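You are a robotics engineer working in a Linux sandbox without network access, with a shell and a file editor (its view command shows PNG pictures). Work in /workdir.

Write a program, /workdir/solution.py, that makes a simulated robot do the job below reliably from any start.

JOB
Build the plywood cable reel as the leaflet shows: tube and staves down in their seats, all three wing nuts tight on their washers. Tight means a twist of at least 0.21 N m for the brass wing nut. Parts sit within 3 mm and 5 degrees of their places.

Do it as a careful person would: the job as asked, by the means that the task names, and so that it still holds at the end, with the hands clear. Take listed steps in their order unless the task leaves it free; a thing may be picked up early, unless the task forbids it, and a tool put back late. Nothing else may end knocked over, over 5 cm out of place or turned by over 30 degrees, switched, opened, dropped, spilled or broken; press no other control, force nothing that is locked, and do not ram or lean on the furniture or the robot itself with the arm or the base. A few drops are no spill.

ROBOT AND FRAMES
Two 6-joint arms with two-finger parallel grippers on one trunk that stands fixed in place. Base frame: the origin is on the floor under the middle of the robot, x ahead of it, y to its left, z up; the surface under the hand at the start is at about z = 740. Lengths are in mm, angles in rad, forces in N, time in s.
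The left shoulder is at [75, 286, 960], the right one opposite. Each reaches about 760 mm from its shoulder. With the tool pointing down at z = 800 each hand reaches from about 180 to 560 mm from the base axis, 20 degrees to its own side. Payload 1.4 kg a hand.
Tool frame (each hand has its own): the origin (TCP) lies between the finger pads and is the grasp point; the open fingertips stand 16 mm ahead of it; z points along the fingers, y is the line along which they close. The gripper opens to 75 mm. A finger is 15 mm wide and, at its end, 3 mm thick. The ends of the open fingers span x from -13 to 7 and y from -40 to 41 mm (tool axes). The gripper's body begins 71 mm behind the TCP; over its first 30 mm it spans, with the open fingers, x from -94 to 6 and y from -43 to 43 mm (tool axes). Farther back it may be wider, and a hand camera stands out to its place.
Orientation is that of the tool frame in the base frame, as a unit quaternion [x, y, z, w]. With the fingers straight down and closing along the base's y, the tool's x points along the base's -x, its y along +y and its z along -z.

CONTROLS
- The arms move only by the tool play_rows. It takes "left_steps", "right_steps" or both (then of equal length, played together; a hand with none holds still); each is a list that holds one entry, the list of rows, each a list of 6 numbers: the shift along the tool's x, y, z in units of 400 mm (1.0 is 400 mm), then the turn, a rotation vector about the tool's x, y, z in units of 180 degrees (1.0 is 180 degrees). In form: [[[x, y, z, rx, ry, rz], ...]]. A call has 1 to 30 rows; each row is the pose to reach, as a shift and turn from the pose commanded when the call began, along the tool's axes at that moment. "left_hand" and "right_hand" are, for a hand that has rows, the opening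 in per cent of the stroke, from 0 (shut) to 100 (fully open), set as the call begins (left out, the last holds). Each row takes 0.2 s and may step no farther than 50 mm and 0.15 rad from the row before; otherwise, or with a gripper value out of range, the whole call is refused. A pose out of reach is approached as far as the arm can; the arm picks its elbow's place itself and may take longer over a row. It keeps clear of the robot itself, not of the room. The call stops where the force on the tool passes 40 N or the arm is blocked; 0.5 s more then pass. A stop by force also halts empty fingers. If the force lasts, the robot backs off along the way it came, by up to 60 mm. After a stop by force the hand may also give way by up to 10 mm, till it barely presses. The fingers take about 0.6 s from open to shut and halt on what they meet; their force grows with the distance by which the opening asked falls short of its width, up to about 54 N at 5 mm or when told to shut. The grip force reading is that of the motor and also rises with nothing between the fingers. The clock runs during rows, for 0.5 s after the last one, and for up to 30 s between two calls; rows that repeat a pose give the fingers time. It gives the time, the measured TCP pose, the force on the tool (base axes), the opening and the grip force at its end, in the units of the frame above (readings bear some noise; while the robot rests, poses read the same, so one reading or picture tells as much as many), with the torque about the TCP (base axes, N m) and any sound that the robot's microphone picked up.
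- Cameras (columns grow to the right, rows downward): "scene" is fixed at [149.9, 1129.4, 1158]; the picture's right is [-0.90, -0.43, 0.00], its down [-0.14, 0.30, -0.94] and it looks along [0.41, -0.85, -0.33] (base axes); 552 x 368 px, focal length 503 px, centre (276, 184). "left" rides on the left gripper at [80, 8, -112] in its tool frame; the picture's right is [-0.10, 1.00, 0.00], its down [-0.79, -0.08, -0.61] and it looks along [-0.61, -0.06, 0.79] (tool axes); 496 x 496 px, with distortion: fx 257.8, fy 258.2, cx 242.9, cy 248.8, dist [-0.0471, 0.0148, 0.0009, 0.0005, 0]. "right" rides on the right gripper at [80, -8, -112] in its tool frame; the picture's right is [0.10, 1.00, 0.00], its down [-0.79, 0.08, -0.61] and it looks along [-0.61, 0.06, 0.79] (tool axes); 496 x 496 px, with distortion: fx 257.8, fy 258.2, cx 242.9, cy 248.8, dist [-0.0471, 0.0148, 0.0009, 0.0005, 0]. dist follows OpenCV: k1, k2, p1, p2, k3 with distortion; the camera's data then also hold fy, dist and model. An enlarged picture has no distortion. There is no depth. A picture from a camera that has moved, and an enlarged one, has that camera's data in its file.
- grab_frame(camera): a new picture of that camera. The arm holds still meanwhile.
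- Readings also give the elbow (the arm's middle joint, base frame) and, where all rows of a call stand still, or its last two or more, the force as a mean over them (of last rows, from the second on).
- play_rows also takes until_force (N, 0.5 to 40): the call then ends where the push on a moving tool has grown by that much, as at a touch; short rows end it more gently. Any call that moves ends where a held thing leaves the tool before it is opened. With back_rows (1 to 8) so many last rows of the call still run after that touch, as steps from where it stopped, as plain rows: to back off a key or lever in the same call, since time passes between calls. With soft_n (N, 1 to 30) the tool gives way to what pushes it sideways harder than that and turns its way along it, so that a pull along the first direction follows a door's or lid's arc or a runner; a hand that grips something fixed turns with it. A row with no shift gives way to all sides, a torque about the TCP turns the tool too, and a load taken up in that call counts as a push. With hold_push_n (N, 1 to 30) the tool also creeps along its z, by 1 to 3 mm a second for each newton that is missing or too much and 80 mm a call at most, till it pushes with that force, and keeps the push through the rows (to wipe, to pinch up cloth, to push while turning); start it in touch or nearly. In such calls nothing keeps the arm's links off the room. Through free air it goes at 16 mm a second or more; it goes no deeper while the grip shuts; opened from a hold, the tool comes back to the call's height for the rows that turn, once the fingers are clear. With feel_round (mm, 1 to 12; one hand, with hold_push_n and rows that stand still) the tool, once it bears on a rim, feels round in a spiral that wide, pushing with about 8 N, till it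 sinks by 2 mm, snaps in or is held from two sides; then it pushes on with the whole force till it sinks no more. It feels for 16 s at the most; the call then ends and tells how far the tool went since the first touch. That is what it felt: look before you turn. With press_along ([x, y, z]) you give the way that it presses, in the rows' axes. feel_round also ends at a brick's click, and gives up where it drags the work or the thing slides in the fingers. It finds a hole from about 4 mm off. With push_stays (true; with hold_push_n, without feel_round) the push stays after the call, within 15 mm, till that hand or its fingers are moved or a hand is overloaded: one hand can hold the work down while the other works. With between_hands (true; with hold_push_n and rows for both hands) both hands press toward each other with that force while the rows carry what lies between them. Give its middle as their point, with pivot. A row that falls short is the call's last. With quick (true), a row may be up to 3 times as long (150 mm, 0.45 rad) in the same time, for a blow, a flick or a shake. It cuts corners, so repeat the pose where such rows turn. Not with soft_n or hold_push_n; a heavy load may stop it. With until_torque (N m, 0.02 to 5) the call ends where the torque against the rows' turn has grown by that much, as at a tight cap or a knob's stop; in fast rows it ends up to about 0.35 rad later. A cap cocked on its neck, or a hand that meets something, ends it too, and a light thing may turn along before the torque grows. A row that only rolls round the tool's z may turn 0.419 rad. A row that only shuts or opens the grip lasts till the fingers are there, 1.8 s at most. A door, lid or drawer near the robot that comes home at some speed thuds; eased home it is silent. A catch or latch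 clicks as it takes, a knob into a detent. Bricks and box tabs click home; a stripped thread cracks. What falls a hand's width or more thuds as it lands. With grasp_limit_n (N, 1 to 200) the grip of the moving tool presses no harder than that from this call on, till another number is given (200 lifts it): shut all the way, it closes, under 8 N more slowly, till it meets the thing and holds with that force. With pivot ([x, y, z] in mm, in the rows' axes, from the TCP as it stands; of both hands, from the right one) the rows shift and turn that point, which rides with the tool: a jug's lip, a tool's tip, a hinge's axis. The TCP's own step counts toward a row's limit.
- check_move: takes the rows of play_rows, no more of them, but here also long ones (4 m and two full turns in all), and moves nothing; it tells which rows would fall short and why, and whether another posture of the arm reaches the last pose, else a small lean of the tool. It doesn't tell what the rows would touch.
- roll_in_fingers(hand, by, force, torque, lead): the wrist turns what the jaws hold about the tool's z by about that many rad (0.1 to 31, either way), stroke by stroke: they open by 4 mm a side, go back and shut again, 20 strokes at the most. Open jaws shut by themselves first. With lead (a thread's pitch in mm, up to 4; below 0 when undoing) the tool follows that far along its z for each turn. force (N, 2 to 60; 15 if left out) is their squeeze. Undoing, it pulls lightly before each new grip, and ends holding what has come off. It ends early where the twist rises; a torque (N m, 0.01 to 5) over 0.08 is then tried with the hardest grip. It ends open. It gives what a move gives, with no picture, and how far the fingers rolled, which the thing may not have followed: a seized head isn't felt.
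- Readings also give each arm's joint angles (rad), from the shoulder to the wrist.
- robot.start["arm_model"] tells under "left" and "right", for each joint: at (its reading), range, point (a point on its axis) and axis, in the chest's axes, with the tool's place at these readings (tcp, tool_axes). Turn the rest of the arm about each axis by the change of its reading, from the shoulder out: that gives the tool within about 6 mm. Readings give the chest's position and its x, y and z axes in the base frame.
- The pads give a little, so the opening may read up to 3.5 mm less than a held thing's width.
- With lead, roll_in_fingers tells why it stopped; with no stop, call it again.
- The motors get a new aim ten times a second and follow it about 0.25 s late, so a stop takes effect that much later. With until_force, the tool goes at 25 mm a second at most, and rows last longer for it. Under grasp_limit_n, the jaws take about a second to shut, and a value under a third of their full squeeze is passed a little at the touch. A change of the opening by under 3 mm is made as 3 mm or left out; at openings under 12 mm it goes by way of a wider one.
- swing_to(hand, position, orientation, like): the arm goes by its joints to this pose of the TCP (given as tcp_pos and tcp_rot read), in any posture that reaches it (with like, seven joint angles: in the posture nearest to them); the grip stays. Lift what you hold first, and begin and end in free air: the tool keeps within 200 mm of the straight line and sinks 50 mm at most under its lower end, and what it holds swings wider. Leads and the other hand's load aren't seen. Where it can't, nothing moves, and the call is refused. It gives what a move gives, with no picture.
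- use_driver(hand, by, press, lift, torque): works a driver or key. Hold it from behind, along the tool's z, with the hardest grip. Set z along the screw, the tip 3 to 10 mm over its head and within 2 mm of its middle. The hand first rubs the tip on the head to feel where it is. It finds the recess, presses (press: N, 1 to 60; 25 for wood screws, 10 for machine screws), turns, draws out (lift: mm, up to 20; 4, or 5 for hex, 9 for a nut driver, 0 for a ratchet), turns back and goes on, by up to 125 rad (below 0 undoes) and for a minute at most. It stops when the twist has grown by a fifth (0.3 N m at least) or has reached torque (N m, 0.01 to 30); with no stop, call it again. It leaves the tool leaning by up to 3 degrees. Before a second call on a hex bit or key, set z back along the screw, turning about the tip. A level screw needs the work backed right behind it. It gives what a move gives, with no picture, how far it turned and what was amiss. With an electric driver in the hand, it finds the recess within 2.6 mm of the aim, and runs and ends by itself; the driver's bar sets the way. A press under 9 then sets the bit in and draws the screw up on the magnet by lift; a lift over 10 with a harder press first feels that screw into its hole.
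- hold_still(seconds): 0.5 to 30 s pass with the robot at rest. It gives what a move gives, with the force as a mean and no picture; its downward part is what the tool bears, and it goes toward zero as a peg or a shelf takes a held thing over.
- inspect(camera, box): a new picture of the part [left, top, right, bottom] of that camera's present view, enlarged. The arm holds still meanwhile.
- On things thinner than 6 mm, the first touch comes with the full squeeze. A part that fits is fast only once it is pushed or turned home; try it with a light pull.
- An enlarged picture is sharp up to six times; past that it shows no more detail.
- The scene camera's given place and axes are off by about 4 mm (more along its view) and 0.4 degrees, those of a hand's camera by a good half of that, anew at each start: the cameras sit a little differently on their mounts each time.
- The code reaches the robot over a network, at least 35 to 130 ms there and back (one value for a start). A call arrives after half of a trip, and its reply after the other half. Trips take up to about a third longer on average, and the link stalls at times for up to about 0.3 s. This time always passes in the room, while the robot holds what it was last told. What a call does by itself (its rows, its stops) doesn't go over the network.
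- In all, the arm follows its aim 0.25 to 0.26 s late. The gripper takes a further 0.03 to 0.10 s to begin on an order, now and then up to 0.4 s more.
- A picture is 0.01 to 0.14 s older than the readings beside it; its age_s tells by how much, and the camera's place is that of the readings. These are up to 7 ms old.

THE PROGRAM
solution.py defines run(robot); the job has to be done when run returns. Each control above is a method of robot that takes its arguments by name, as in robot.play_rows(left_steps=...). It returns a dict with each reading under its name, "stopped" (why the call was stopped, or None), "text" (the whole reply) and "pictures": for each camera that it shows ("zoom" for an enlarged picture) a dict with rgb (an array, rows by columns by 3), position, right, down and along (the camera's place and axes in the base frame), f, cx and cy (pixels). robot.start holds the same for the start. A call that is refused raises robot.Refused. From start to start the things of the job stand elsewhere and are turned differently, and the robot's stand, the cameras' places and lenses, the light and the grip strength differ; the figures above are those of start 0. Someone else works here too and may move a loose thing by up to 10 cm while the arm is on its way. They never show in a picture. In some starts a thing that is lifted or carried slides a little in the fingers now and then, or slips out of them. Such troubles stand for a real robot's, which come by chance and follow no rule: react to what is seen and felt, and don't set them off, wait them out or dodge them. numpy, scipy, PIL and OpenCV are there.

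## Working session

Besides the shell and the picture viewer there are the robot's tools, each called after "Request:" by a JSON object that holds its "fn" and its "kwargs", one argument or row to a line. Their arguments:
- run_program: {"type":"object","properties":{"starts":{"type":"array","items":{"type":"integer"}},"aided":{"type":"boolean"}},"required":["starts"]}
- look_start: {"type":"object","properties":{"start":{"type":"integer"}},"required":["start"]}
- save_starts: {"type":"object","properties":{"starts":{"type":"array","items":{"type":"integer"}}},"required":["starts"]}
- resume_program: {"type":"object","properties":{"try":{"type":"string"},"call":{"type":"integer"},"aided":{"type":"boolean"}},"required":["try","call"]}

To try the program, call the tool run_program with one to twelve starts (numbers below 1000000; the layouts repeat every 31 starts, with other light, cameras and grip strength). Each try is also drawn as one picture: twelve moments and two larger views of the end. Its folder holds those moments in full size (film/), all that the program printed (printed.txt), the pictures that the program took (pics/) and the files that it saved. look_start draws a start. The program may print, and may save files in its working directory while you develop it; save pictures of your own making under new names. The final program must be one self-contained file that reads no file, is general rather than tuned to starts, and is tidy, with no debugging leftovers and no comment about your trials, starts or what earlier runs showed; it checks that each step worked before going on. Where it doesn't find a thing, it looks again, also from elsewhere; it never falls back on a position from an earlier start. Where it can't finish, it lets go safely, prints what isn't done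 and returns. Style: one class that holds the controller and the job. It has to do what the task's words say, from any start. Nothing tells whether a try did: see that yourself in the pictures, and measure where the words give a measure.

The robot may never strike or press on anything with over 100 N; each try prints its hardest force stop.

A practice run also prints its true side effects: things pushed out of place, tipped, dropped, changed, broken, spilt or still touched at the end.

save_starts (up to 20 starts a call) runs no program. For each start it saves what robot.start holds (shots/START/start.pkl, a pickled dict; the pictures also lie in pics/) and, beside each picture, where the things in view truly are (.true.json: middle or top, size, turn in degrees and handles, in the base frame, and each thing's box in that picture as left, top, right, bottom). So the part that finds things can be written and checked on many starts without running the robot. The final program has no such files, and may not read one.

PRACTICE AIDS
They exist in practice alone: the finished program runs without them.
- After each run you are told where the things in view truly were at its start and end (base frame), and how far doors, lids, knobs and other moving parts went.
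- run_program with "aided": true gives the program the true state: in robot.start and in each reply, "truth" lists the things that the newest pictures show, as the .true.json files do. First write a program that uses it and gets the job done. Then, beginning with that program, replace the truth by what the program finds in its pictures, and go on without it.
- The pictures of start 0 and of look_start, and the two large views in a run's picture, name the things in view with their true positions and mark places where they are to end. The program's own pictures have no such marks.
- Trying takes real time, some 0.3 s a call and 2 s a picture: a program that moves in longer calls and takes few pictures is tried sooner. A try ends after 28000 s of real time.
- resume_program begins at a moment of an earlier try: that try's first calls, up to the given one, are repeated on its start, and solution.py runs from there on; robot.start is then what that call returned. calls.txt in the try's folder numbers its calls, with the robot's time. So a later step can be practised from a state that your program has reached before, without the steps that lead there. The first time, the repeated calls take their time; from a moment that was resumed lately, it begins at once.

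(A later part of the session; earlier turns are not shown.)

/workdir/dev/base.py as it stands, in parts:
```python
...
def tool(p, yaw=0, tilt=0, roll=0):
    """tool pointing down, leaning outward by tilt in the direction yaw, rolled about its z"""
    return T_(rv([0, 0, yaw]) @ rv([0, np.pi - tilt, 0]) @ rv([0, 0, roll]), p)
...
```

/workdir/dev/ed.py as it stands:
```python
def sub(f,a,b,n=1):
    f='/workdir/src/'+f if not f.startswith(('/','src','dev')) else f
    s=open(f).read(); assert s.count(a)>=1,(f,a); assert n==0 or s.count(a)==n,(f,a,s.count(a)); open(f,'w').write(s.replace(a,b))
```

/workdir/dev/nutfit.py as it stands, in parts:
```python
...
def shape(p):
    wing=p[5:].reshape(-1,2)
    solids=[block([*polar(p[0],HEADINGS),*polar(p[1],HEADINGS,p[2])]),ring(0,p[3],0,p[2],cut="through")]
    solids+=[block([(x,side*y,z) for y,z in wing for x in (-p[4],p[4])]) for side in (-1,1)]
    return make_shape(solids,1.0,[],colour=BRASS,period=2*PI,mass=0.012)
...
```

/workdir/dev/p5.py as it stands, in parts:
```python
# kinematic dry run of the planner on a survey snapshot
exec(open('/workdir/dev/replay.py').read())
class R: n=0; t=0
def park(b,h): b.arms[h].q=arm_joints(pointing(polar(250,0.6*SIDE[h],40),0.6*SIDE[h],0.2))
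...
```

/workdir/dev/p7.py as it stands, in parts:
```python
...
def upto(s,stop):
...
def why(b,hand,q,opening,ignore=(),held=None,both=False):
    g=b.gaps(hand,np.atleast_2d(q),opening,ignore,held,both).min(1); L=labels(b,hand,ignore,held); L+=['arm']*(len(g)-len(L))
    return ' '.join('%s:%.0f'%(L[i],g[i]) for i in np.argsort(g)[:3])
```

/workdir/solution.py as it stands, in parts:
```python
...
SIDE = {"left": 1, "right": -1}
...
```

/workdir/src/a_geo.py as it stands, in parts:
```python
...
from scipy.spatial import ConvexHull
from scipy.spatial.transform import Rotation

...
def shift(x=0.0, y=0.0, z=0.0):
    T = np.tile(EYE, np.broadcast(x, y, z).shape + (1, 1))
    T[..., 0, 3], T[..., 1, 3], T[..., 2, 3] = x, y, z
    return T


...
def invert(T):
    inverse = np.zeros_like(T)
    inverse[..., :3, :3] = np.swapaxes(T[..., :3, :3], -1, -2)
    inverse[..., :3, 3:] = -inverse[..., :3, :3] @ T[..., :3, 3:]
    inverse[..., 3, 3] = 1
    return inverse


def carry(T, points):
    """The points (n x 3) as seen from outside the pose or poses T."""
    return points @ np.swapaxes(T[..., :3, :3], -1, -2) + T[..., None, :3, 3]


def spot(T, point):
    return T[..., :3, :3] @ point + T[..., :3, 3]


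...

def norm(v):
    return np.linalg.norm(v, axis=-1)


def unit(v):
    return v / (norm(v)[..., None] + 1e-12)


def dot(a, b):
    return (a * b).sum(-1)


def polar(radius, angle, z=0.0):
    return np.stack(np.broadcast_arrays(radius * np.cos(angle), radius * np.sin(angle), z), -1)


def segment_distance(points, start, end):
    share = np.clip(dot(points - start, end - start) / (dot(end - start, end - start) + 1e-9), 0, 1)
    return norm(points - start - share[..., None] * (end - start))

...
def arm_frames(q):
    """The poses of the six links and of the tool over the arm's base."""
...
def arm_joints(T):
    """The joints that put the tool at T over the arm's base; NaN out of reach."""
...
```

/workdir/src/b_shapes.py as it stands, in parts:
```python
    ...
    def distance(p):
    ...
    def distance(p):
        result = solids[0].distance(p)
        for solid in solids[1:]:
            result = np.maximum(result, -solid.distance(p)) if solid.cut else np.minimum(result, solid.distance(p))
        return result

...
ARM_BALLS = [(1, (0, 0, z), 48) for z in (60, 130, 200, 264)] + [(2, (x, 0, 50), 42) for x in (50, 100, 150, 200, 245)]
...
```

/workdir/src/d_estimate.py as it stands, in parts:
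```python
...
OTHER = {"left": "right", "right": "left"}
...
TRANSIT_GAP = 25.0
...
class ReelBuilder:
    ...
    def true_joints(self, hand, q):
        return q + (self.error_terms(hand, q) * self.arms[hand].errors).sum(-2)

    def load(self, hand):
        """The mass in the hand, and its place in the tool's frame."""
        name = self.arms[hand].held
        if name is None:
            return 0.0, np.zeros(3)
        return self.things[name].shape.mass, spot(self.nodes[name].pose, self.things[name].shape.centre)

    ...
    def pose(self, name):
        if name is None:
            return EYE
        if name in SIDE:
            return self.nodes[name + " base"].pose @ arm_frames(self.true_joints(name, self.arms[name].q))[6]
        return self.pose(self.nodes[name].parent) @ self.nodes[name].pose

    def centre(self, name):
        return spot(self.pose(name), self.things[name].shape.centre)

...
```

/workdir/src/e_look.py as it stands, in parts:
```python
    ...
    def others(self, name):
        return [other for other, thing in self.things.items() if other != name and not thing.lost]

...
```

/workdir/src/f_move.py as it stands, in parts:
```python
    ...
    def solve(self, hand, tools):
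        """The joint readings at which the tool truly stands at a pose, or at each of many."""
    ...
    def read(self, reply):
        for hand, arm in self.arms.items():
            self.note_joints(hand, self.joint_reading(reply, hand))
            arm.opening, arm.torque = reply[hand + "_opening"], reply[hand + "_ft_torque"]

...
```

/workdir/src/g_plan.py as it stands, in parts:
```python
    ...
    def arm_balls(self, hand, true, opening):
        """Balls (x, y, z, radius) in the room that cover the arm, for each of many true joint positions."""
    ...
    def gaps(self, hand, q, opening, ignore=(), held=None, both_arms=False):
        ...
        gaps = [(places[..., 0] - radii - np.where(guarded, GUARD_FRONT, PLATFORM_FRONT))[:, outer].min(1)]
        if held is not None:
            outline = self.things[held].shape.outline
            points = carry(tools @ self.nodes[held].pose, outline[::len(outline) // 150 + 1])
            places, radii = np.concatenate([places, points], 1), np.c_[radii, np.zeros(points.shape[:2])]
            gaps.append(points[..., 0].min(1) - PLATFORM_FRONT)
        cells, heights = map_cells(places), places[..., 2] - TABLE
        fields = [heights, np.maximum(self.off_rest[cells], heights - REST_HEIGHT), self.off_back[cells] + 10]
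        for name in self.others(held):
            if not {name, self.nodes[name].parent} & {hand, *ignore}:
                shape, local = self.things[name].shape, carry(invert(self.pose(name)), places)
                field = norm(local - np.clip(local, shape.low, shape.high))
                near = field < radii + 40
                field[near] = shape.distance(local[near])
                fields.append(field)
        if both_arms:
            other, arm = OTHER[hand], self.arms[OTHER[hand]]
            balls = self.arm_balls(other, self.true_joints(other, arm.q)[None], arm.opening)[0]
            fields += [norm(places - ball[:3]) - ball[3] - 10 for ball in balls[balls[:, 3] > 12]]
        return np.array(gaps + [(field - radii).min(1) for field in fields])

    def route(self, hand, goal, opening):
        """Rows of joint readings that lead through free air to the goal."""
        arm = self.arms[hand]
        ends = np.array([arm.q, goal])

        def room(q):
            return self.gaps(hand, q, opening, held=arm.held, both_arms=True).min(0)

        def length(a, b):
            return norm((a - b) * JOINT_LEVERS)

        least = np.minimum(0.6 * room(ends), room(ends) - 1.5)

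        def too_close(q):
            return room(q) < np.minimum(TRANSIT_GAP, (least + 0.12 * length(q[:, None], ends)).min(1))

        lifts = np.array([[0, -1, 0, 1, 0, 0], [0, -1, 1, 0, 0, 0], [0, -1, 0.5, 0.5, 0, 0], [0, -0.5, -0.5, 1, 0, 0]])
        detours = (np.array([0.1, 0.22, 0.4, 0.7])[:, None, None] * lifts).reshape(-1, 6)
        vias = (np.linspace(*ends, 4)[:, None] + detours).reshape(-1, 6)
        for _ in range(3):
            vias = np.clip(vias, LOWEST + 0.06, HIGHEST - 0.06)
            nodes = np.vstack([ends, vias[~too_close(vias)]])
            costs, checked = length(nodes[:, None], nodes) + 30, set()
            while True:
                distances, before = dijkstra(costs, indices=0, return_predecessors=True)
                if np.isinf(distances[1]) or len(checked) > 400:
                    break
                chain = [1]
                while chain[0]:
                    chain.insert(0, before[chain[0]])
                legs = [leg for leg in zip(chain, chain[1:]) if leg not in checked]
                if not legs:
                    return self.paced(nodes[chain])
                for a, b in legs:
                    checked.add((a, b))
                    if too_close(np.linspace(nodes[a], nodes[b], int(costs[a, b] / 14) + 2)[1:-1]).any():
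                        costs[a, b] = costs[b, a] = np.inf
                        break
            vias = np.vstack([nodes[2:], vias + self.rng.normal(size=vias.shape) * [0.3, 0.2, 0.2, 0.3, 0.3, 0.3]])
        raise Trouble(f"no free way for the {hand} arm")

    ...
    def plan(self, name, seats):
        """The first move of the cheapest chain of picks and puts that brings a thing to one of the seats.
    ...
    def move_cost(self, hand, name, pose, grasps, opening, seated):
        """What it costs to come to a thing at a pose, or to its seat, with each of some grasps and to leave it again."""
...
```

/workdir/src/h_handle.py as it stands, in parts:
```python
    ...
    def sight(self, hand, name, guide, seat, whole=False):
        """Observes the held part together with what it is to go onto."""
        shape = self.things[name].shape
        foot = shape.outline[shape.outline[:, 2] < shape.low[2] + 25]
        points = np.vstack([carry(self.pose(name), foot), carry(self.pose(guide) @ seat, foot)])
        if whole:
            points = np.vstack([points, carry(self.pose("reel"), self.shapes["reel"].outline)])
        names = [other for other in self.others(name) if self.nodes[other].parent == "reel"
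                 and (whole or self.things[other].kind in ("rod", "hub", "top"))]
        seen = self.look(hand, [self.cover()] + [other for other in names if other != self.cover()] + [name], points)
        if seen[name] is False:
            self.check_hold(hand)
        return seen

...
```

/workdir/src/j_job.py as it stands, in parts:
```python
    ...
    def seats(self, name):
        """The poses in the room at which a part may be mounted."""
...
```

```bash
cd /workdir; cat > /tmp/e2.py <<'E'
import sys; sys.path.insert(0,'/workdir/dev')
from ed import sub
sub('src/g_plan.py','''            return room(q) < np.minimum(TRANSIT_GAP, (least + 0.12 * length(q[:, None], ends)).min(1))
''','''            return room(q) < np.minimum(gap, (least + 0.12 * length(q[:, None], ends)).min(1))
''')
sub('src/g_plan.py','''        vias = (np.linspace(*ends, 4)[:, None] + detours).reshape(-1, 6)
        for _ in range(3):
''','''        rises = arm_joints(shift(z=[40, 80, 130, 180])[:, None] @ arm_frames(ends)[6]).reshape(-1, 6)
        vias = np.vstack([rises[np.isfinite(rises).all(1)], *(np.linspace(*ends, 4)[:, None] + detours)])
        for gap in TRANSIT_GAP * np.array([1, 0.85, 0.7, 0.5, 0.3]):
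''')
sub('src/g_plan.py','len(checked) > 400','len(checked) > 200')
sub('src/g_plan.py','''            vias = np.vstack([nodes[2:], vias + self.rng.normal(size=vias.shape) * [0.3, 0.2, 0.2, 0.3, 0.3, 0.3]])
''','''            vias = np.vstack([vias[:72], vias[:72] + self.rng.normal(size=(72, 6)) * [0.3, 0.2, 0.2, 0.3, 0.3, 0.3]])
''')
sub('src/g_plan.py','''            vias = np.vstack([vias[:72], vias[:72] + self.rng.normal(size=(72, 6)) * [0.3, 0.2, 0.2, 0.3, 0.3, 0.3]])
''','''            vias = np.vstack([usual, usual + self.rng.normal(size=usual.shape) * [0.3, 0.2, 0.2, 0.3, 0.3, 0.3]])
''')
sub('src/g_plan.py','''        vias = np.vstack([rises[''','''        vias = usual = np.vstack([rises[''')
E
python3 /tmp/e2.py; export OMP_NUM_THREADS=1 OPENBLAS_NUM_THREADS=1; (time python3 dev/p5.py 0 1 2 3 4 5 > /tmp/a.txt) 2>&1 | grep real & (python3 dev/p5.py 6 7 8 9 10 11 > /tmp/b.txt); wait; cat /tmp/a.txt /tmp/b.txt
```

```text
real	6m2.305s
0 nut 2 10 L(7>7,12,9) 0s | tube 11 L(57>57,18,14) 7s | stave 0 12 R(43>43,12,16) L(29>29,16,14) 1s | !!! stave 1 no free way for the right arm | stave 2 21 R(29>29,14,12) R(43>43,16,12) L(29>29,17,18) 7s | top 5 L(11>20,24,22) 1s | hub 4 R(48>49,19,13) 1s | washer 0 16 L(35>34,20,13) 2s | washer 1 16 L(35>34,12,9) 3s | washer 2 16 L(35>34,10,11) 2s | nut 0 48 R~(45>46,19,20) R(0>87,26,17) L(15>15,10,16) 10s | nut 1 36 R(7>7,12,18) R(0>87,28,28) L(15>15,10,14) 5s | nut 2 51 L~(46>46,17,25) R(0>87,12,29) L(15>15,10,14) 13s
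1 tube 3 L(29>29,10,16) 4s | stave 0 12 R(29>29,19,13) L(29>29,18,20) 5s | stave 1 12 R(29>29,14,11) L(29>29,17,7) 1s | stave 2 14 R(43>43,18,15) L(29>29,17,15) 15s | top 6 L(3>11,13,16) 0s | hub 4 L(48>49,13,13) 1s | washer 0 16 L(23>23,11,11) 3s | washer 1 16 L(23>23,12,14) 2s | washer 2 16 L(23>23,13,10) 2s | nut 0 48 R~(48>46,21,12) R(0>95,15,25) L(15>15,12,14) 7s | nut 1 22 R(6>94,16,18) L(15>15,12,14) 3s | nut 2 22 R(3>95,12,20) L(15>15,12,14) 3s
2 tube 4 L(43>43,11,15) 5s | stave 0 1 L(29>29,14,35) 15s | !!! stave 1 no free way for the right arm | stave 2 11 R(29>29,6,10) L(29>29,23,13) 1s | top 3 L(10>20,26,19) 1s | hub 4 L(43>43,11,12) 1s | washer 0 16 L(23>23,11,10) 4s | washer 1 16 L(35>34,11,18) 4s | washer 2 16 L(23>23,16,11) 2s | nut 0 40 L(1>0,33,10) R(0>87,12,19) L(15>15,10,14) 7s | nut 1 20 R(1>87,13,28) L(15>15,10,11) 3s | nut 2 24 R(8>94,16,23) L(15>15,13,11) 2s
3 tube 4 L(43>43,12,17) 3s | !!! stave 0 no free way for the left arm | stave 1 0 L(29>29,6,15) 1s | stave 2 9 R(29>29,14,8) L(29>29,22,13) 1s | top 4 L(11>20,30,23) 1s | hub 4 L(34>34,12,15) 1s | washer 0 16 L(35>34,13,15) 3s | washer 1 16 L(35>34,18,18) 5s | washer 2 16 L(35>34,16,10) 2s | nut 0 48 L~(45>46,16,22) R(0>95,12,27) L(15>15,11,16) 9s | !!! nut 1 no way to move the nut 1 | nut 2 49 R~(39>46,23,5) R(0>95,26,26) L(15>15,11,14) 6s
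4 tube 10 L(57>57,13,12) L(0>0,11,11) 5s | stave 0 13 R(57>57,15,15) 0s | stave 1 4 R(43>43,15,20) 21s | stave 2 5 L(43>43,26,12) 0s | top 4 L(29>29,14,13) 1s | hub 4 L(43>43,13,13) 1s | washer 0 16 L(23>23,11,15) 6s | washer 1 16 L(23>23,13,10) 3s | washer 2 16 L(23>23,11,14) 3s | nut 0 21 R(1>87,30,20) L(15>15,12,18) 5s | nut 1 22 R(0>87,31,21) L(15>15,12,16) 6s | nut 2 38 R(10>7,15,13) R(0>87,28,17) L(15>15,12,16) 6s
5 tube 3 L(29>29,11,11) 4s | !!! stave 0 no free way for the left arm | !!! stave 1 no free way for the right arm | stave 2 4 R(43>43,13,13) 0s | top 3 L(20>20,9,12) 0s | hub 4 L(43>43,12,13) 2s | washer 0 16 L(35>34,15,14) 4s | washer 1 16 L(35>34,13,13) 3s | washer 2 16 L(35>34,14,12) 3s | nut 0 20 R(1>95,21,18) L(15>15,13,14) 3s | !!! nut 1 no way to move the nut 1 | !!! nut 2 no way to move the nut 2
6 tube 3 L(29>29,10,12) 3s | stave 0 0 L(29>29,12,23) 5s | stave 1 3 R(43>43,16,22) 17s | stave 2 0 L(29>29,25,14) 0s | top 3 L(20>20,12,15) 1s | hub 4 L(23>23,10,11) 4s | washer 0 16 L(35>34,11,16) 4s | washer 1 16 L(35>34,16,12) 2s | washer 2 16 L(35>34,14,16) 4s | nut 0 47 R~(48>46,21,18) R(0>87,24,18) L(15>15,12,14) 9s | nut 1 41 L(1>0,17,14) R(0>87,19,16) L(15>15,12,11) 6s | nut 2 21 L(2>87,23,20) L(15>15,19,22) 3s
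7 nut 0 8 L(5>7,9,8) 0s | tube 4 L(43>43,14,17) 4s | stave 0 11 R(57>57,15,18) 0s | !!! stave 1 no free way for the left arm | stave 2 11 R(29>29,11,11) L(29>29,17,21) 8s | top 3 L(10>20,27,12) 1s | hub 5 L(49>49,15,15) 1s | washer 0 16 L(23>23,13,14) 3s | washer 1 16 L(23>23,14,11) 2s | washer 2 16 L(35>34,10,18) 2s | nut 0 21 R(0>95,25,19) L(15>15,12,16) 8s | nut 1 47 R~(45>46,20,12) R(0>95,10,18) L(15>15,12,14) 7s | nut 2 49 L~(45>46,23,12) R(0>95,10,28) L(15>15,12,14) 11s
8 tube 12 R(57>57,14,12) 3s | stave 0 2 R(29>29,18,13) 0s | stave 1 2 R(29>29,14,28) 4s | stave 2 12 R(43>43,25,15) R(43>43,17,20) 1s | top 3 L(20>20,9,18) 0s | hub 4 R(43>43,17,12) 1s | washer 0 16 L(35>34,19,16) 5s | washer 1 16 L(35>34,16,16) 3s | washer 2 16 L(35>34,16,17) 2s | nut 0 22 R(2>87,26,17) L(15>15,14,14) 4s | nut 1 22 R(2>87,21,16) L(15>15,14,11) 3s | nut 2 49 R~(47>46,14,14) R(0>87,10,17) L(15>15,14,11) 8s
9 tube 3 L(29>29,10,12) 4s | !!! stave 0 no free way for the right arm | stave 1 11 R(57>57,14,14) 0s | stave 2 12 R(43>43,17,17) L(29>29,17,17) 10s | top 2 L(20>20,10,11) 1s | hub 5 R(49>49,17,14) 1s | washer 0 16 L(35>34,19,11) 3s | washer 1 16 L(35>34,10,10) 2s | washer 2 16 L(35>34,11,13) 2s | nut 0 22 R(1>87,18,19) L(15>15,12,16) 7s | nut 1 37 R(6>7,9,22) R(0>87,28,25) L(15>15,12,18) 5s | nut 2 22 R(0>87,20,17) L(15>15,12,16) 3s
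10 tube 3 L(29>29,10,10) 1s | stave 0 3 L(43>43,13,16) 4s | stave 1 3 L(43>43,16,12) 0s | !!! stave 2 no free way for the left arm | top 3 L(20>20,22,28) 1s | !!! hub no way to move the hub | washer 0 16 L(35>34,13,17) 3s | washer 1 16 L(35>34,18,18) 3s | washer 2 16 L(35>34,15,16) 2s | nut 0 47 R~(45>46,19,13) R(0>95,20,18) L(15>15,12,14) 7s | nut 1 21 R(1>95,14,25) L(15>15,12,11) 3s | !!! nut 2 no way to move the nut 2
11 tube 6 L(43>43,13,14) 2s | stave 0 11 L(57>57,23,17) 1s | !!! stave 1 no free way for the left arm | !!! stave 2 no way to move the stave 2 | !!! top no way to move the top | hub 4 L(43>43,10,13) 1s | washer 0 16 L(35>34,14,11) 4s | washer 1 16 L(23>23,12,10) 3s | washer 2 16 L(23>23,10,12) 2s | nut 0 21 L(0>87,14,28) L(15>15,19,25) 3s | nut 1 21 R(2>95,19,16) L(15>15,11,16) 4s | nut 2 48 L~(44>46,16,9) R(0>95,15,21) L(15>15,11,16) 7s
```

```bash
cd /workdir; cat > /tmp/q1.py <<'E'
exec(open('/workdir/dev/p7.py').read())
FULL=True
def go(b,h,tool,opening):
    park(b,OTHER[h]); q=b.solve(h,tool); arm=b.arms[h]
    try: rows=b.route(h,q,opening)
    except Trouble:
        print('from',b.pose(h)[:3,3],why(b,h,arm.q,opening,(),arm.held,True),'| to',tool[:3,3],why(b,h,q,opening,(),arm.held,True),'held',arm.held, arm.q, q)
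        print('reel',b.centre('reel'))
        for l in ([0,-.4,0,.4,0,0],[0,-.4,.2,.2,0,0]):
          pts=[arm.q,arm.q+l,q+l,q]
          for a,c in zip(pts,pts[1:]):
            print([ (arm_frames(x)[6][2,3].round()+960).item().__int__().__str__()+' '+why(b,h,x,opening,(),arm.held,True).split(':')[0]+why(b,h,x,opening,(),arm.held,True).split(':')[1].split()[0] for x in np.linspace(a,c,7)])
        raise
    b.arms[h].q=q; return len(rows)
for s in (3,5):
    try: upto(s,'top')
    except Trouble as e: print(s,e)
FULL=False
for s,nm in ((3,'nut 1'),(5,'nut 1')):
    b=upto(s,nm); seats=b.seats(nm); print(s,'reel',b.centre('reel'), 'r',norm(b.centre('reel')[:2]-[60,300]), 'nut',b.centre(nm),b.pose(nm)[2,2])
    G=b.things[nm].shape.grasps
    for k in range(len(seats)//24):
        S=seats[24*k:24*k+24]; P=np.array([G[0].pose]*24)
        c=b.move_cost('left',nm,S,P,G[0].opening,True)
        print(' rod',S[0][:3,3],'r',norm(S[0][:2,3]-[60,300]).round(),c.round())
    for h in SIDE:
        c=np.array([b.move_cost(h,nm,b.pose(nm),g.pose[None],g.opening,False)[0] if b.pose(nm)[2,:3]@g.up>.97 else np.nan for g in G]); print(h,[(i,round(x,1)) for i,x in enumerate(c) if np.isfinite(x)])
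    n=[0]; mc=b.move_cost
    def cnt(*a): n[0]+=len(a[3]); return mc(*a)
    b.move_cost=cnt
    try: b.plan(nm,seats); print(b.chain)
    except Trouble as e: print(e)
    print('checks',n)
E
OMP_NUM_THREADS=1 python3 /tmp/q1.py
```

```text
from [ 356.65 -172.    904.75] stave 1:43 table:48 board:125 | to [352.38 297.05 897.87] reel:29 rod 0:35 table:41 held stave 0 [-1.02  0.94 -0.82  0.95 -0.02  0.12] [-0.18  0.11  0.45  0.99  0.54 -1.46]
reel [433.89 258.64 746.76]
['912 stave 143', '942 stave 140', '972 stave 140', '1000 stave 142', '1028 stave 153', '1054 stave 179', '1078 platform98']
['1078 platform98', '1073 stave 185', '1065 platform78', '1053 reel51', '1037 rod 132', '1016 tube21', '993 reel41']
['993 reel41', '981 reel41', '967 reel40', '953 rod 040', '937 reel40', '920 reel40', '903 reel29']
['912 stave 143', '934 stave 140', '955 stave 140', '976 stave 140', '996 stave 141', '1014 stave 146', '1032 stave 162']
['1032 stave 162', '1026 stave 136', '1016 stave 152', '1003 reel41', '987 rod 124', '966 tube12', '943 reel41']
['943 reel41', '939 reel41', '934 reel40', '928 reel40', '921 rod 040', '912 reel38', '903 reel29']
3 no free way for the left arm
from [ 362.44 -156.96  905.02] table:49 stave 2:61 nut 2:62 | to [430.13 299.49 897.56] reel:29 rod 0:35 table:41 held stave 0 [-1.03  0.93 -0.79  1.    0.25 -0.62] [-0.03  0.15  0.46  0.47  0.12 -0.31]
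reel [439.82 209.67 746.59]
['908 table49', '938 stave 266', '968 stave 273', '996 platform75', '1023 platform65', '1049 platform54', '1074 platform43']
['1074 platform43', '1072 platform80', '1066 reel69', '1054 reel58', '1039 rod 223', '1018 tube16', '993 tube20']
['993 tube20', '980 rod 07', '966 reel3', '950 reel11', '934 reel21', '917 reel32', '899 reel29']
['908 table49', '930 stave 266', '951 stave 271', '971 stave 277', '991 platform70', '1010 platform62', '1027 platform53']
['1027 platform53', '1024 stave 264', '1017 reel42', '1005 reel41', '988 rod 29', '968 tube-1', '942 tube18']
['942 tube18', '938 rod 011', '932 rod 02', '926 reel7', '918 reel17', '909 reel30', '899 reel29']
5 no free way for the left arm
3 reel [433.89 258.64 746.76] r 376.1682368444647 nut [686.45 197.59 745.96] -0.29670745728333336
 rod [408.71 218.06 888.41] r 358.0 [inf inf inf inf inf inf inf inf inf inf inf inf inf inf inf inf inf inf  3.  3.  4. inf inf inf]
 rod [479.96 260.91 888.41] r 422.0 [inf inf inf inf inf inf inf inf inf inf inf inf inf inf inf inf inf inf inf  4. inf inf inf inf]
left []
right []
no way to move the nut 1
checks [100]
5 reel [439.82 209.67 746.59] r 390.41546866940723 nut [ 546.99 -125.8   752.91] -0.9502904298752037
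 rod [462.24 254.81 888.14] r 405.0 [ 4. inf inf inf inf inf inf inf inf inf inf inf inf inf inf inf inf inf inf inf inf inf  4.  2.]
 rod [465.76 171.74 888.3 ] r 426.0 [inf inf inf inf inf inf inf inf inf inf inf inf inf inf inf inf inf inf inf inf inf inf  3.  4.]
left [(186, np.float64(2.9)), (189, np.float64(2.9)), (192, np.float64(5.5)), (201, np.float64(4.6))]
right [(150, np.float64(3.9)), (151, np.float64(4.3)), (152, np.float64(4.0)), (153, np.float64(3.1)), (154, np.float64(6.0)), (181, np.float64(5.4)), (184, np.float64(3.0)), (187, np.float64(3.0)), (188, np.float64(2.9)), (189, np.float64(4.6)), (190, np.float64(3.0)), (191, np.float64(2.9)), (192, np.float64(6.4)), (193, np.float64(2.9)), (194, np.float64(2.8)), (196, np.float64(2.7)), (197, np.float64(2.6)), (199, np.float64(2.5)), (200, np.float64(2.4)), (201, np.float64(2.3)), (202, np.float64(2.3)), (203, np.float64(2.1)), (204, np.float64(2.1)), (205, np.float64(2.1)), (206, np.float64(2.0)), (207, np.float64(1.9)), (208, np.float64(2.4)), (209, np.float64(2.2)), (210, np.float64(2.2)), (211, np.float64(2.6)), (212, np.float64(2.5)), (213, np.float64(2.4)), (214, np.float64(2.8)), (215, np.float64(2.7)), (216, np.float64(2.6)), (217, np.float64(3.0)), (218, np.float64(2.8)), (219, np.float64(2.8)), (220, np.float64(3.0)), (221, np.float64(2.9)), (222, np.float64(2.9)), (223, np.float64(3.0))]
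no way to move the nut 1
checks [0]
```

```bash
cd /workdir; python3 - <<'E'
import json,glob,numpy as np,collections
for s in range(31):
    D={}
    for f in glob.glob(f'shots/{s}/pics/*.true.json'):
        for t in json.load(open(f))['things']:
            D[(t['name'],tuple(t['centre']))]=t
    reel=[t for t in D.values() if 'bottom' in t['name']][0]['centre']
    o=[]
    for t in D.values():
        if 'nut' in t['name']:
            c=t['centre']; o.append('(%d,%d,%d t%d%s)'%(*c,t['tilt'],'' if t['tilt']==113 else ' '+str(t['foot_top_z'])+' y%d'%t['yaw']))
    g=lambda k:' '.join('(%d,%d)'%tuple(t['centre'][:2]) for t in D.values() if k in t['name'])
    print(s,'reel(%d,%d)'%tuple(reel[:2]),*o,'hub',g('hub'),'tube',g('tube'),'board',g('board'))
E
```

```text
0 reel(510,158) (318,155,745 t113) (327,25,745 t113) (396,-187,745 t113) hub (670,-81) tube (745,306) board (415,-75)
1 reel(487,203) (494,-93,745 t113) (358,-167,745 t113) (333,132,745 t113) hub (603,-90) tube (599,383) board (369,-40)
2 reel(517,209) (459,-161,745 t113) (508,15,745 t113) (540,-133,745 t113) hub (604,-15) tube (655,444) board (348,-19)
3 reel(487,263) (686,194,745 t113) (315,381,745 t113) (478,21,745 t113) hub (599,3) tube (650,469) board (338,19)
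4 reel(521,208) (324,83,745 t113) (566,-199,745 t113) (337,-20,745 t113) hub (613,-52) tube (722,321) board (450,-19)
5 reel(507,196) (296,-185,745 t113) (320,-227,745 t113) (550,-132,745 t113) hub (612,-39) tube (617,435) board (395,-30)
6 reel(430,224) (246,22,745 t113) (572,-122,745 t113) (223,-126,745 t113) hub (517,5) tube (607,238) board (354,-30)
7 reel(491,184) (313,192,745 t113) (259,-135,745 t113) (298,128,745 t113) hub (616,-98) tube (699,236) board (376,-72)
8 reel(476,170) (331,-111,745 t113) (403,-103,753 t113) (504,-169,745 t113) hub (605,-81) tube (730,-50) board (415,-75)
9 reel(536,160) (372,35,745 t113) (336,-328,745 t113) (338,-192,745 t113) hub (628,-94) tube (619,358) board (405,-75)
10 reel(525,200) (358,-68,753 t113) (346,85,745 t113) (566,-190,745 t113) hub (716,-49) tube (592,414) board (413,-28)
11 reel(498,285) (582,98,745 t113) (312,22,745 t113) (361,-93,745 t113) hub (615,-27) tube (690,130) board (415,25)
12 reel(550,-3) (331,-303,746 t91 [735.0, 758.0] y119) (331,-96,745 t113) (458,-273,745 t113) hub (560,-225) tube (645,195) board (365,-225)
13 reel(491,210) (295,99,745 t113) (321,-260,745 t113) (264,211,745 t113) hub (572,-22) tube (643,414) board (328,-35)
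14 reel(575,243) (392,371,745 t113) (434,-57,753 t113) (386,297,745 t113) hub (641,2) tube (781,490) board (453,-24)
15 reel(474,194) (281,116,745 t113) (224,-94,745 t113) (477,-53,745 t113) hub (585,-15) tube (392,417) board (356,-88)
16 reel(491,247) (678,100,745 t113) (533,-175,745 t113) (279,-135,745 t113) hub (547,11) tube (704,237) board (370,-25)
17 reel(517,119) (339,-271,745 t113) (492,-169,745 t113) (385,-190,753 t113) hub (611,-141) tube (741,93) board (379,-138)
18 reel(407,235) (420,-185,745 t113) (531,-164,745 t113) (341,-145,745 t113) hub (544,-41) tube (691,219) board (354,-9)
19 reel(473,249) (272,58,745 t113) (277,314,745 t113) (386,-331,745 t113) hub (534,27) tube (684,176) board (369,-4)
20 reel(460,209) (501,-150,745 t113) (478,-89,745 t113) (434,-166,745 t113) hub (585,-16) tube (649,292) board (354,-42)
21 reel(516,275) (506,26,745 t113) (324,-29,749 t0 [740.0, 758.0] y114) (333,189,745 t113) hub (646,11) tube (729,330) board (402,26)
22 reel(497,183) (353,-214,745 t113) (344,-63,745 t113) (320,144,745 t113) hub (658,-92) tube (681,115) board (444,-66)
23 reel(506,208) (475,-20,745 t113) (281,115,745 t113) (485,-74,745 t113) hub (592,-45) tube (636,405) board (365,-25)
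24 reel(537,257) (523,-12,745 t113) (321,138,745 t113) (336,14,749 t0 [740.0, 758.0] y139) hub (651,-13) tube (731,408) board (413,9)
25 reel(484,292) (295,190,745 t113) (308,138,745 t113) (269,88,749 t161 [738.0, 760.0] y-150) hub (562,-18) tube (640,483) board (332,25)
26 reel(391,218) (442,-213,745 t113) (410,-43,745 t113) (464,-143,745 t113) hub (509,-25) tube (632,237) board (300,-23)
27 reel(502,247) (431,-125,745 t113) (343,-122,745 t113) (539,-120,745 t113) hub (597,6) tube (686,160) board (413,27)
28 reel(489,217) (556,48,745 t113) (426,38,745 t113) (359,56,745 t113) hub (708,-94) tube (707,217) board (392,-62)
29 reel(475,100) (310,93,745 t113) (377,-337,745 t113) (358,-242,745 t113) hub (665,-246) tube (669,2) board (376,-126)
30 reel(535,266) (340,252,745 t113) (388,-168,745 t113) (346,-274,745 t113) hub (664,-4) tube (722,282) board (408,27)
```

```bash
cd /workdir; cat > /tmp/e2.py <<'E'
import sys; sys.path.insert(0,'/workdir/dev')
from ed import sub
sub('src/g_plan.py','''                        costs[a, b] = costs[b, a] = np.inf
                        break
''','''                        costs[a, b] = costs[b, a] = np.inf
                        costs[:, [node for node in (a, b) if node > 1]] += 25
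                        break
''')
sub('src/g_plan.py','int(costs[a, b] / 14) + 2','int(length(nodes[a], nodes[b]) / 14) + 4')
E
python3 /tmp/e2.py; cat > /tmp/q1.py <<'E'
exec(open('/workdir/dev/p7.py').read())
FULL=True
def go(b,h,tool,opening):
    park(b,OTHER[h]); q=b.solve(h,tool); arm=b.arms[h]; t0=time.time()
    rows=b.route(h,q,opening); print('%.1fs/%d'%(time.time()-t0,len(rows)),end=' ')
    b.arms[h].q=q; return len(rows)
for s in map(int,sys.argv[1:]):
    try: upto(s,'top')
    except Trouble as e: print(s,e)
    print()
E
export OMP_NUM_THREADS=1; python3 /tmp/q1.py 3 5 0 2 > /tmp/a.txt & python3 /tmp/q1.py 7 9 10 11 > /tmp/b.txt; wait; cat /tmp/a.txt /tmp/b.txt
```

```text
0.1s/12 10.6s/14 0.1s/11 0.1s/17 0.1s/22 4.9s/33 0.2s/19 0.6s/15 0.1s/14 0.1s/11 0.1s/23 0.1s/14 
0.1s/11 4.4s/18 0.1s/12 3.0s/21 0.1s/13 0.1s/12 0.1s/20 0.9s/21 0.0s/11 1.9s/32 
0.1s/12 0.1s/9 0.1s/18 4.6s/14 0.1s/12 0.1s/16 0.1s/16 0.1s/14 0.1s/10 15.4s/27 0.1s/17 0.1s/11 0.1s/17 0.1s/12 0.1s/17 3.9s/21 
0.0s/11 4.1s/15 0.2s/14 1.8s/36 0.1s/11 15.7s/26 0.2s/23 0.1s/9 0.1s/24 0.1s/13 
0.1s/9 0.1s/8 0.1s/14 5.4s/15 0.1s/15 0.1s/18 0.1s/15 0.1s/20 0.1s/23 2.8s/25 0.1s/11 0.1s/11 0.1s/17 3.4s/19 
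0.1s/10 4.0s/9 0.1s/15 7.9s/25 0.2s/18 0.1s/14 0.1s/17 0.1s/16 0.1s/16 2.8s/22 
0.0s/10 0.6s/10 0.0s/13 1.9s/19 0.3s/16 0.1s/12 0.0s/16 0.1s/22 0.1s/22 3.5s/25 
0.1s/13 0.8s/14 0.3s/23 0.5s/17 0.1s/16 0.1s/24 0.1s/22 2.4s/24 11 no way to move the stave 2
```

```bash
cd /workdir; export OMP_NUM_THREADS=1; python3 -m cProfile -s tottime /tmp/q1.py 2 | head -30
```

```text
0.1s/11 4.3s/15 0.3s/14 2.0s/36 0.1s/11 16.2s/26 0.2s/23 0.1s/9 0.1s/24 0.1s/13 
         6078586 function calls (6032366 primitive calls) in 26.434 seconds

   Ordered by: internal time

   ncalls  tottime  percall  cumtime  percall filename:lineno(function)
   307139   10.780    0.000   10.780    0.000 {method 'reduce' of 'numpy.ufunc' objects}
     1253    4.075    0.003   23.371    0.019 all_1691.py:1434(gaps)
    25426    1.947    0.000    1.955    0.000 _methods.py:98(_clip)
    25086    1.482    0.000    1.518    0.000 all_1691.py:64(carry)
   106280    1.476    0.000   11.505    0.000 _linalg.py:2623(norm)
    41629    1.078    0.000    1.078    0.000 all_1691.py:195(distance)
      113    0.347    0.003    0.513    0.005 all_1691.py:134(arm_joints)
    42705    0.304    0.000    0.579    0.000 all_1691.py:46(turn)
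    16033    0.205    0.000    0.675    0.000 numeric.py:1556(cross)
    55464    0.199    0.000    0.199    0.000 all_1691.py:69(spot)
     6394    0.180    0.000    0.617    0.000 all_1691.py:117(arm_frames)
    20096    0.171    0.000    0.317    0.000 all_1691.py:248(<lambda>)
    96382    0.166    0.000    0.260    0.000 numeric.py:1420(normalize_axis_tuple)
    22778    0.139    0.000    0.237    0.000 all_1691.py:56(invert)
    48281    0.136    0.000    0.281    0.000 _shape_base_impl.py:1211(tile)
     2670    0.132    0.000    1.542    0.001 all_1691.py:168(weight_torques)
    72116    0.121    0.000    0.359    0.000 all_1691.py:86(dot)
    48191    0.111    0.000    0.424    0.000 numeric.py:1482(moveaxis)
    21473    0.104    0.000    1.499    0.000 all_1691.py:263(distance)
       10    0.100    0.010   23.365    2.337 all_1691.py:1465(route)
     2451    0.100    0.000    0.646    0.000 all_1691.py:1425(arm_balls)
    72090    0.099    0.000    0.257    0.000 all_1691.py:176(<genexpr>)
       13    0.096    0.007    0.366    0.028 all_1691.py:94(segment_distance)
   106280    0.094    0.000   11.611    0.000 all_1691.py:78(norm)
```

```bash
cd /workdir; cat > /tmp/e2.py <<'E'
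import sys; sys.path.insert(0,'/workdir/dev')
from ed import sub
sub('src/a_geo.py','''def norm(v):
    return np.linalg.norm(v, axis=-1)


def unit(v):
    return v / (norm(v)[..., None] + 1e-12)


def dot(a, b):
    return (a * b).sum(-1)
''','''def dot(a, b):
    return np.einsum("...i,...i->...", a, b)


def norm(v):
    return np.sqrt(dot(v, v))


def unit(v):
    return v / (norm(v)[..., None] + 1e-12)
''')
sub('src/g_plan.py','''                shape, local = self.things[name].shape, carry(invert(self.pose(name)), places)
                field = norm(local - np.clip(local, shape.low, shape.high))
                near = field < radii + 40
                field[near] = shape.distance(local[near])
''','''                shape = self.things[name].shape
                field = norm(places - self.centre(name)) - shape.radius
                near = field < radii + 45
                if near.any():
                    field[near] = shape.distance(carry(invert(self.pose(name)), places[near]))
''')
E
python3 /tmp/e2.py; export OMP_NUM_THREADS=1; python3 -m cProfile -s tottime /tmp/q1.py 2 | head -16; grep -n "dot(" src/*.py | head -40
```

```text
0.0s/11 2.9s/15 0.2s/14 1.4s/36 0.0s/11 10.8s/26 0.2s/23 0.1s/9 0.0s/24 0.1s/13 
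         6015795 function calls (5958750 primitive calls) in 18.574 seconds

   Ordered by: internal time

   ncalls  tottime  percall  cumtime  percall filename:lineno(function)
     1253    5.154    0.004   15.345    0.012 all_1709.py:1434(gaps)
   178396    4.396    0.000    4.396    0.000 {built-in method numpy._core._multiarray_umath.c_einsum}
   106280    0.997    0.000    5.512    0.000 all_1709.py:82(norm)
   135868    0.795    0.000    0.795    0.000 {method 'reduce' of 'numpy.ufunc' objects}
    12119    0.790    0.000    0.790    0.000 all_1709.py:195(distance)
      113    0.375    0.003    0.557    0.005 all_1709.py:134(arm_joints)
    42705    0.330    0.000    0.635    0.000 all_1709.py:46(turn)
    76819    0.278    0.000    0.278    0.000 all_1709.py:69(spot)
   178396    0.272    0.000    4.824    0.000 all_1709.py:78(dot)
    16033    0.227    0.000    0.744    0.000 numeric.py:1556(cross)
src/a_geo.py:78:def dot(a, b):
src/a_geo.py:83:    return np.sqrt(dot(v, v))
src/a_geo.py:95:    share = np.clip(dot(points - start, end - start) / (dot(end - start, end - start) + 1e-9), 0, 1)
src/a_geo.py:176:        own.append(sum(m * dot(p - origin, lever) for m, p in zip(LINK_MASSES[i:], places[i:])))
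src/a_geo.py:177:        carried.append(mass * dot(load - origin, lever))
src/c_vision.py:67:    sees_a, sees_b = eyes @ a.T > dot(a, place), eyes @ b.T > dot(b, place)
src/c_vision.py:68:    return np.where(dot(a, b) < 0.8, sees_a | sees_b, sees_a ^ sees_b)
src/c_vision.py:75:    strips = widths[:, :2] * np.c_[dot(sight, a), dot(sight, b)] * view.f / dot(sight, sight)[:, None]
src/c_vision.py:134:        order = np.argsort(0.004 * dot(trials, trials) - scores)
src/c_vision.py:151:    sees_a, sees_b = dot(eye - place, a) > 0, dot(eye - place, b) > 0
src/c_vision.py:155:    across *= np.sign(dot(project(view, points + 0.01 * inward @ R.T) - pixels, across) + 1e-15)[:, None]
src/c_vision.py:170:    pull = np.c_[across, -dot(across, points[:, :2]) / points[:, 2]] * (view.f / points[:, 2:]) @ R
src/f_move.py:19:        return q + dot(self.lag_terms(hand, q, way), self.arms[hand].lag)
```

```bash
cd /workdir; cat > /tmp/e2.py <<'E'
import sys; sys.path.insert(0,'/workdir/dev')
from ed import sub
s=open('src/g_plan.py').read()
a=s.index('        for name in self.others(held):'); b=s.index('    def route')
s=s[:a]+'''        names = [name for name in self.others(held) if not {name, self.nodes[name].parent} & {hand, *ignore}]
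        bounds = np.array([np.r_[self.centre(name), self.things[name].shape.radius] for name in names]).reshape(-1, 4)
        if both_arms:
            other, arm = OTHER[hand], self.arms[OTHER[hand]]
            balls = self.arm_balls(other, self.true_joints(other, arm.q)[None], arm.opening)[0]
            bounds = np.vstack([bounds, balls[balls[:, 3] > 20] + [0, 0, 0, 25], balls[-len(ARM_BALLS) - 1] + [0, 0, 0, 15],
                                np.r_[spot(self.pose(other), np.array([-25, 0, -40])), 80]])
        rough = cdist(bounds[:, :3], places.reshape(-1, 3)).reshape(-1, *radii.shape) - radii
        nearest = rough.min(2) - bounds[:, 3:]
        for i, name in enumerate(names):
            if nearest[i].min() < 45:
                near, field = rough[i] < bounds[i, 3] + 45, np.full(radii.shape, 45.0)
                field[near] = self.things[name].shape.distance(carry(invert(self.pose(name)), places[near])) - radii[near]
                nearest[i] = field.min(1)
        return np.vstack([gaps, [(field - radii).min(1) for field in fields], nearest])

'''+s[b:]
open('src/g_plan.py','w').write(s)
sub('src/a_geo.py','''from scipy.spatial.transform''','''from scipy.spatial.distance import cdist
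from scipy.spatial.transform''')
sub('src/g_plan.py','balls[balls[:, 3] > 20] + [0, 0, 0, 25], balls[-len(ARM_BALLS) - 1] + [0, 0, 0, 15],\n                                np.r_','balls[-len(ARM_BALLS) - 1:] + [0, 0, 0, 10],\n                                np.r_')
E
python3 /tmp/e2.py; export OMP_NUM_THREADS=1; python3 -m cProfile -s tottime /tmp/q1.py 2 | head -16
```

```text
0.0s/11 1.4s/15 0.1s/14 0.7s/36 0.0s/11 4.8s/26 0.1s/23 0.0s/9 0.0s/24 0.0s/13 
         6676374 function calls (6619332 primitive calls) in 9.726 seconds

   Ordered by: internal time

   ncalls  tottime  percall  cumtime  percall filename:lineno(function)
     1253    0.846    0.001    6.752    0.005 all_1730.py:1435(gaps)
     1253    0.795    0.001    0.795    0.001 {built-in method scipy.spatial._distance_pybind.cdist_euclidean}
    12119    0.748    0.000    0.748    0.000 all_1730.py:196(distance)
    57921    0.575    0.000    0.575    0.000 {method 'reduce' of 'numpy.ufunc' objects}
    57081    0.367    0.000    0.689    0.000 all_1730.py:47(turn)
      113    0.358    0.003    0.532    0.005 all_1730.py:135(arm_joints)
    23221    0.290    0.000    0.962    0.000 numeric.py:1556(cross)
    86403    0.263    0.000    0.263    0.000 all_1730.py:70(spot)
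   123497    0.263    0.000    0.263    0.000 {built-in method numpy._core._multiarray_umath.c_einsum}
   139510    0.240    0.000    0.376    0.000 numeric.py:1420(normalize_axis_tuple)
```

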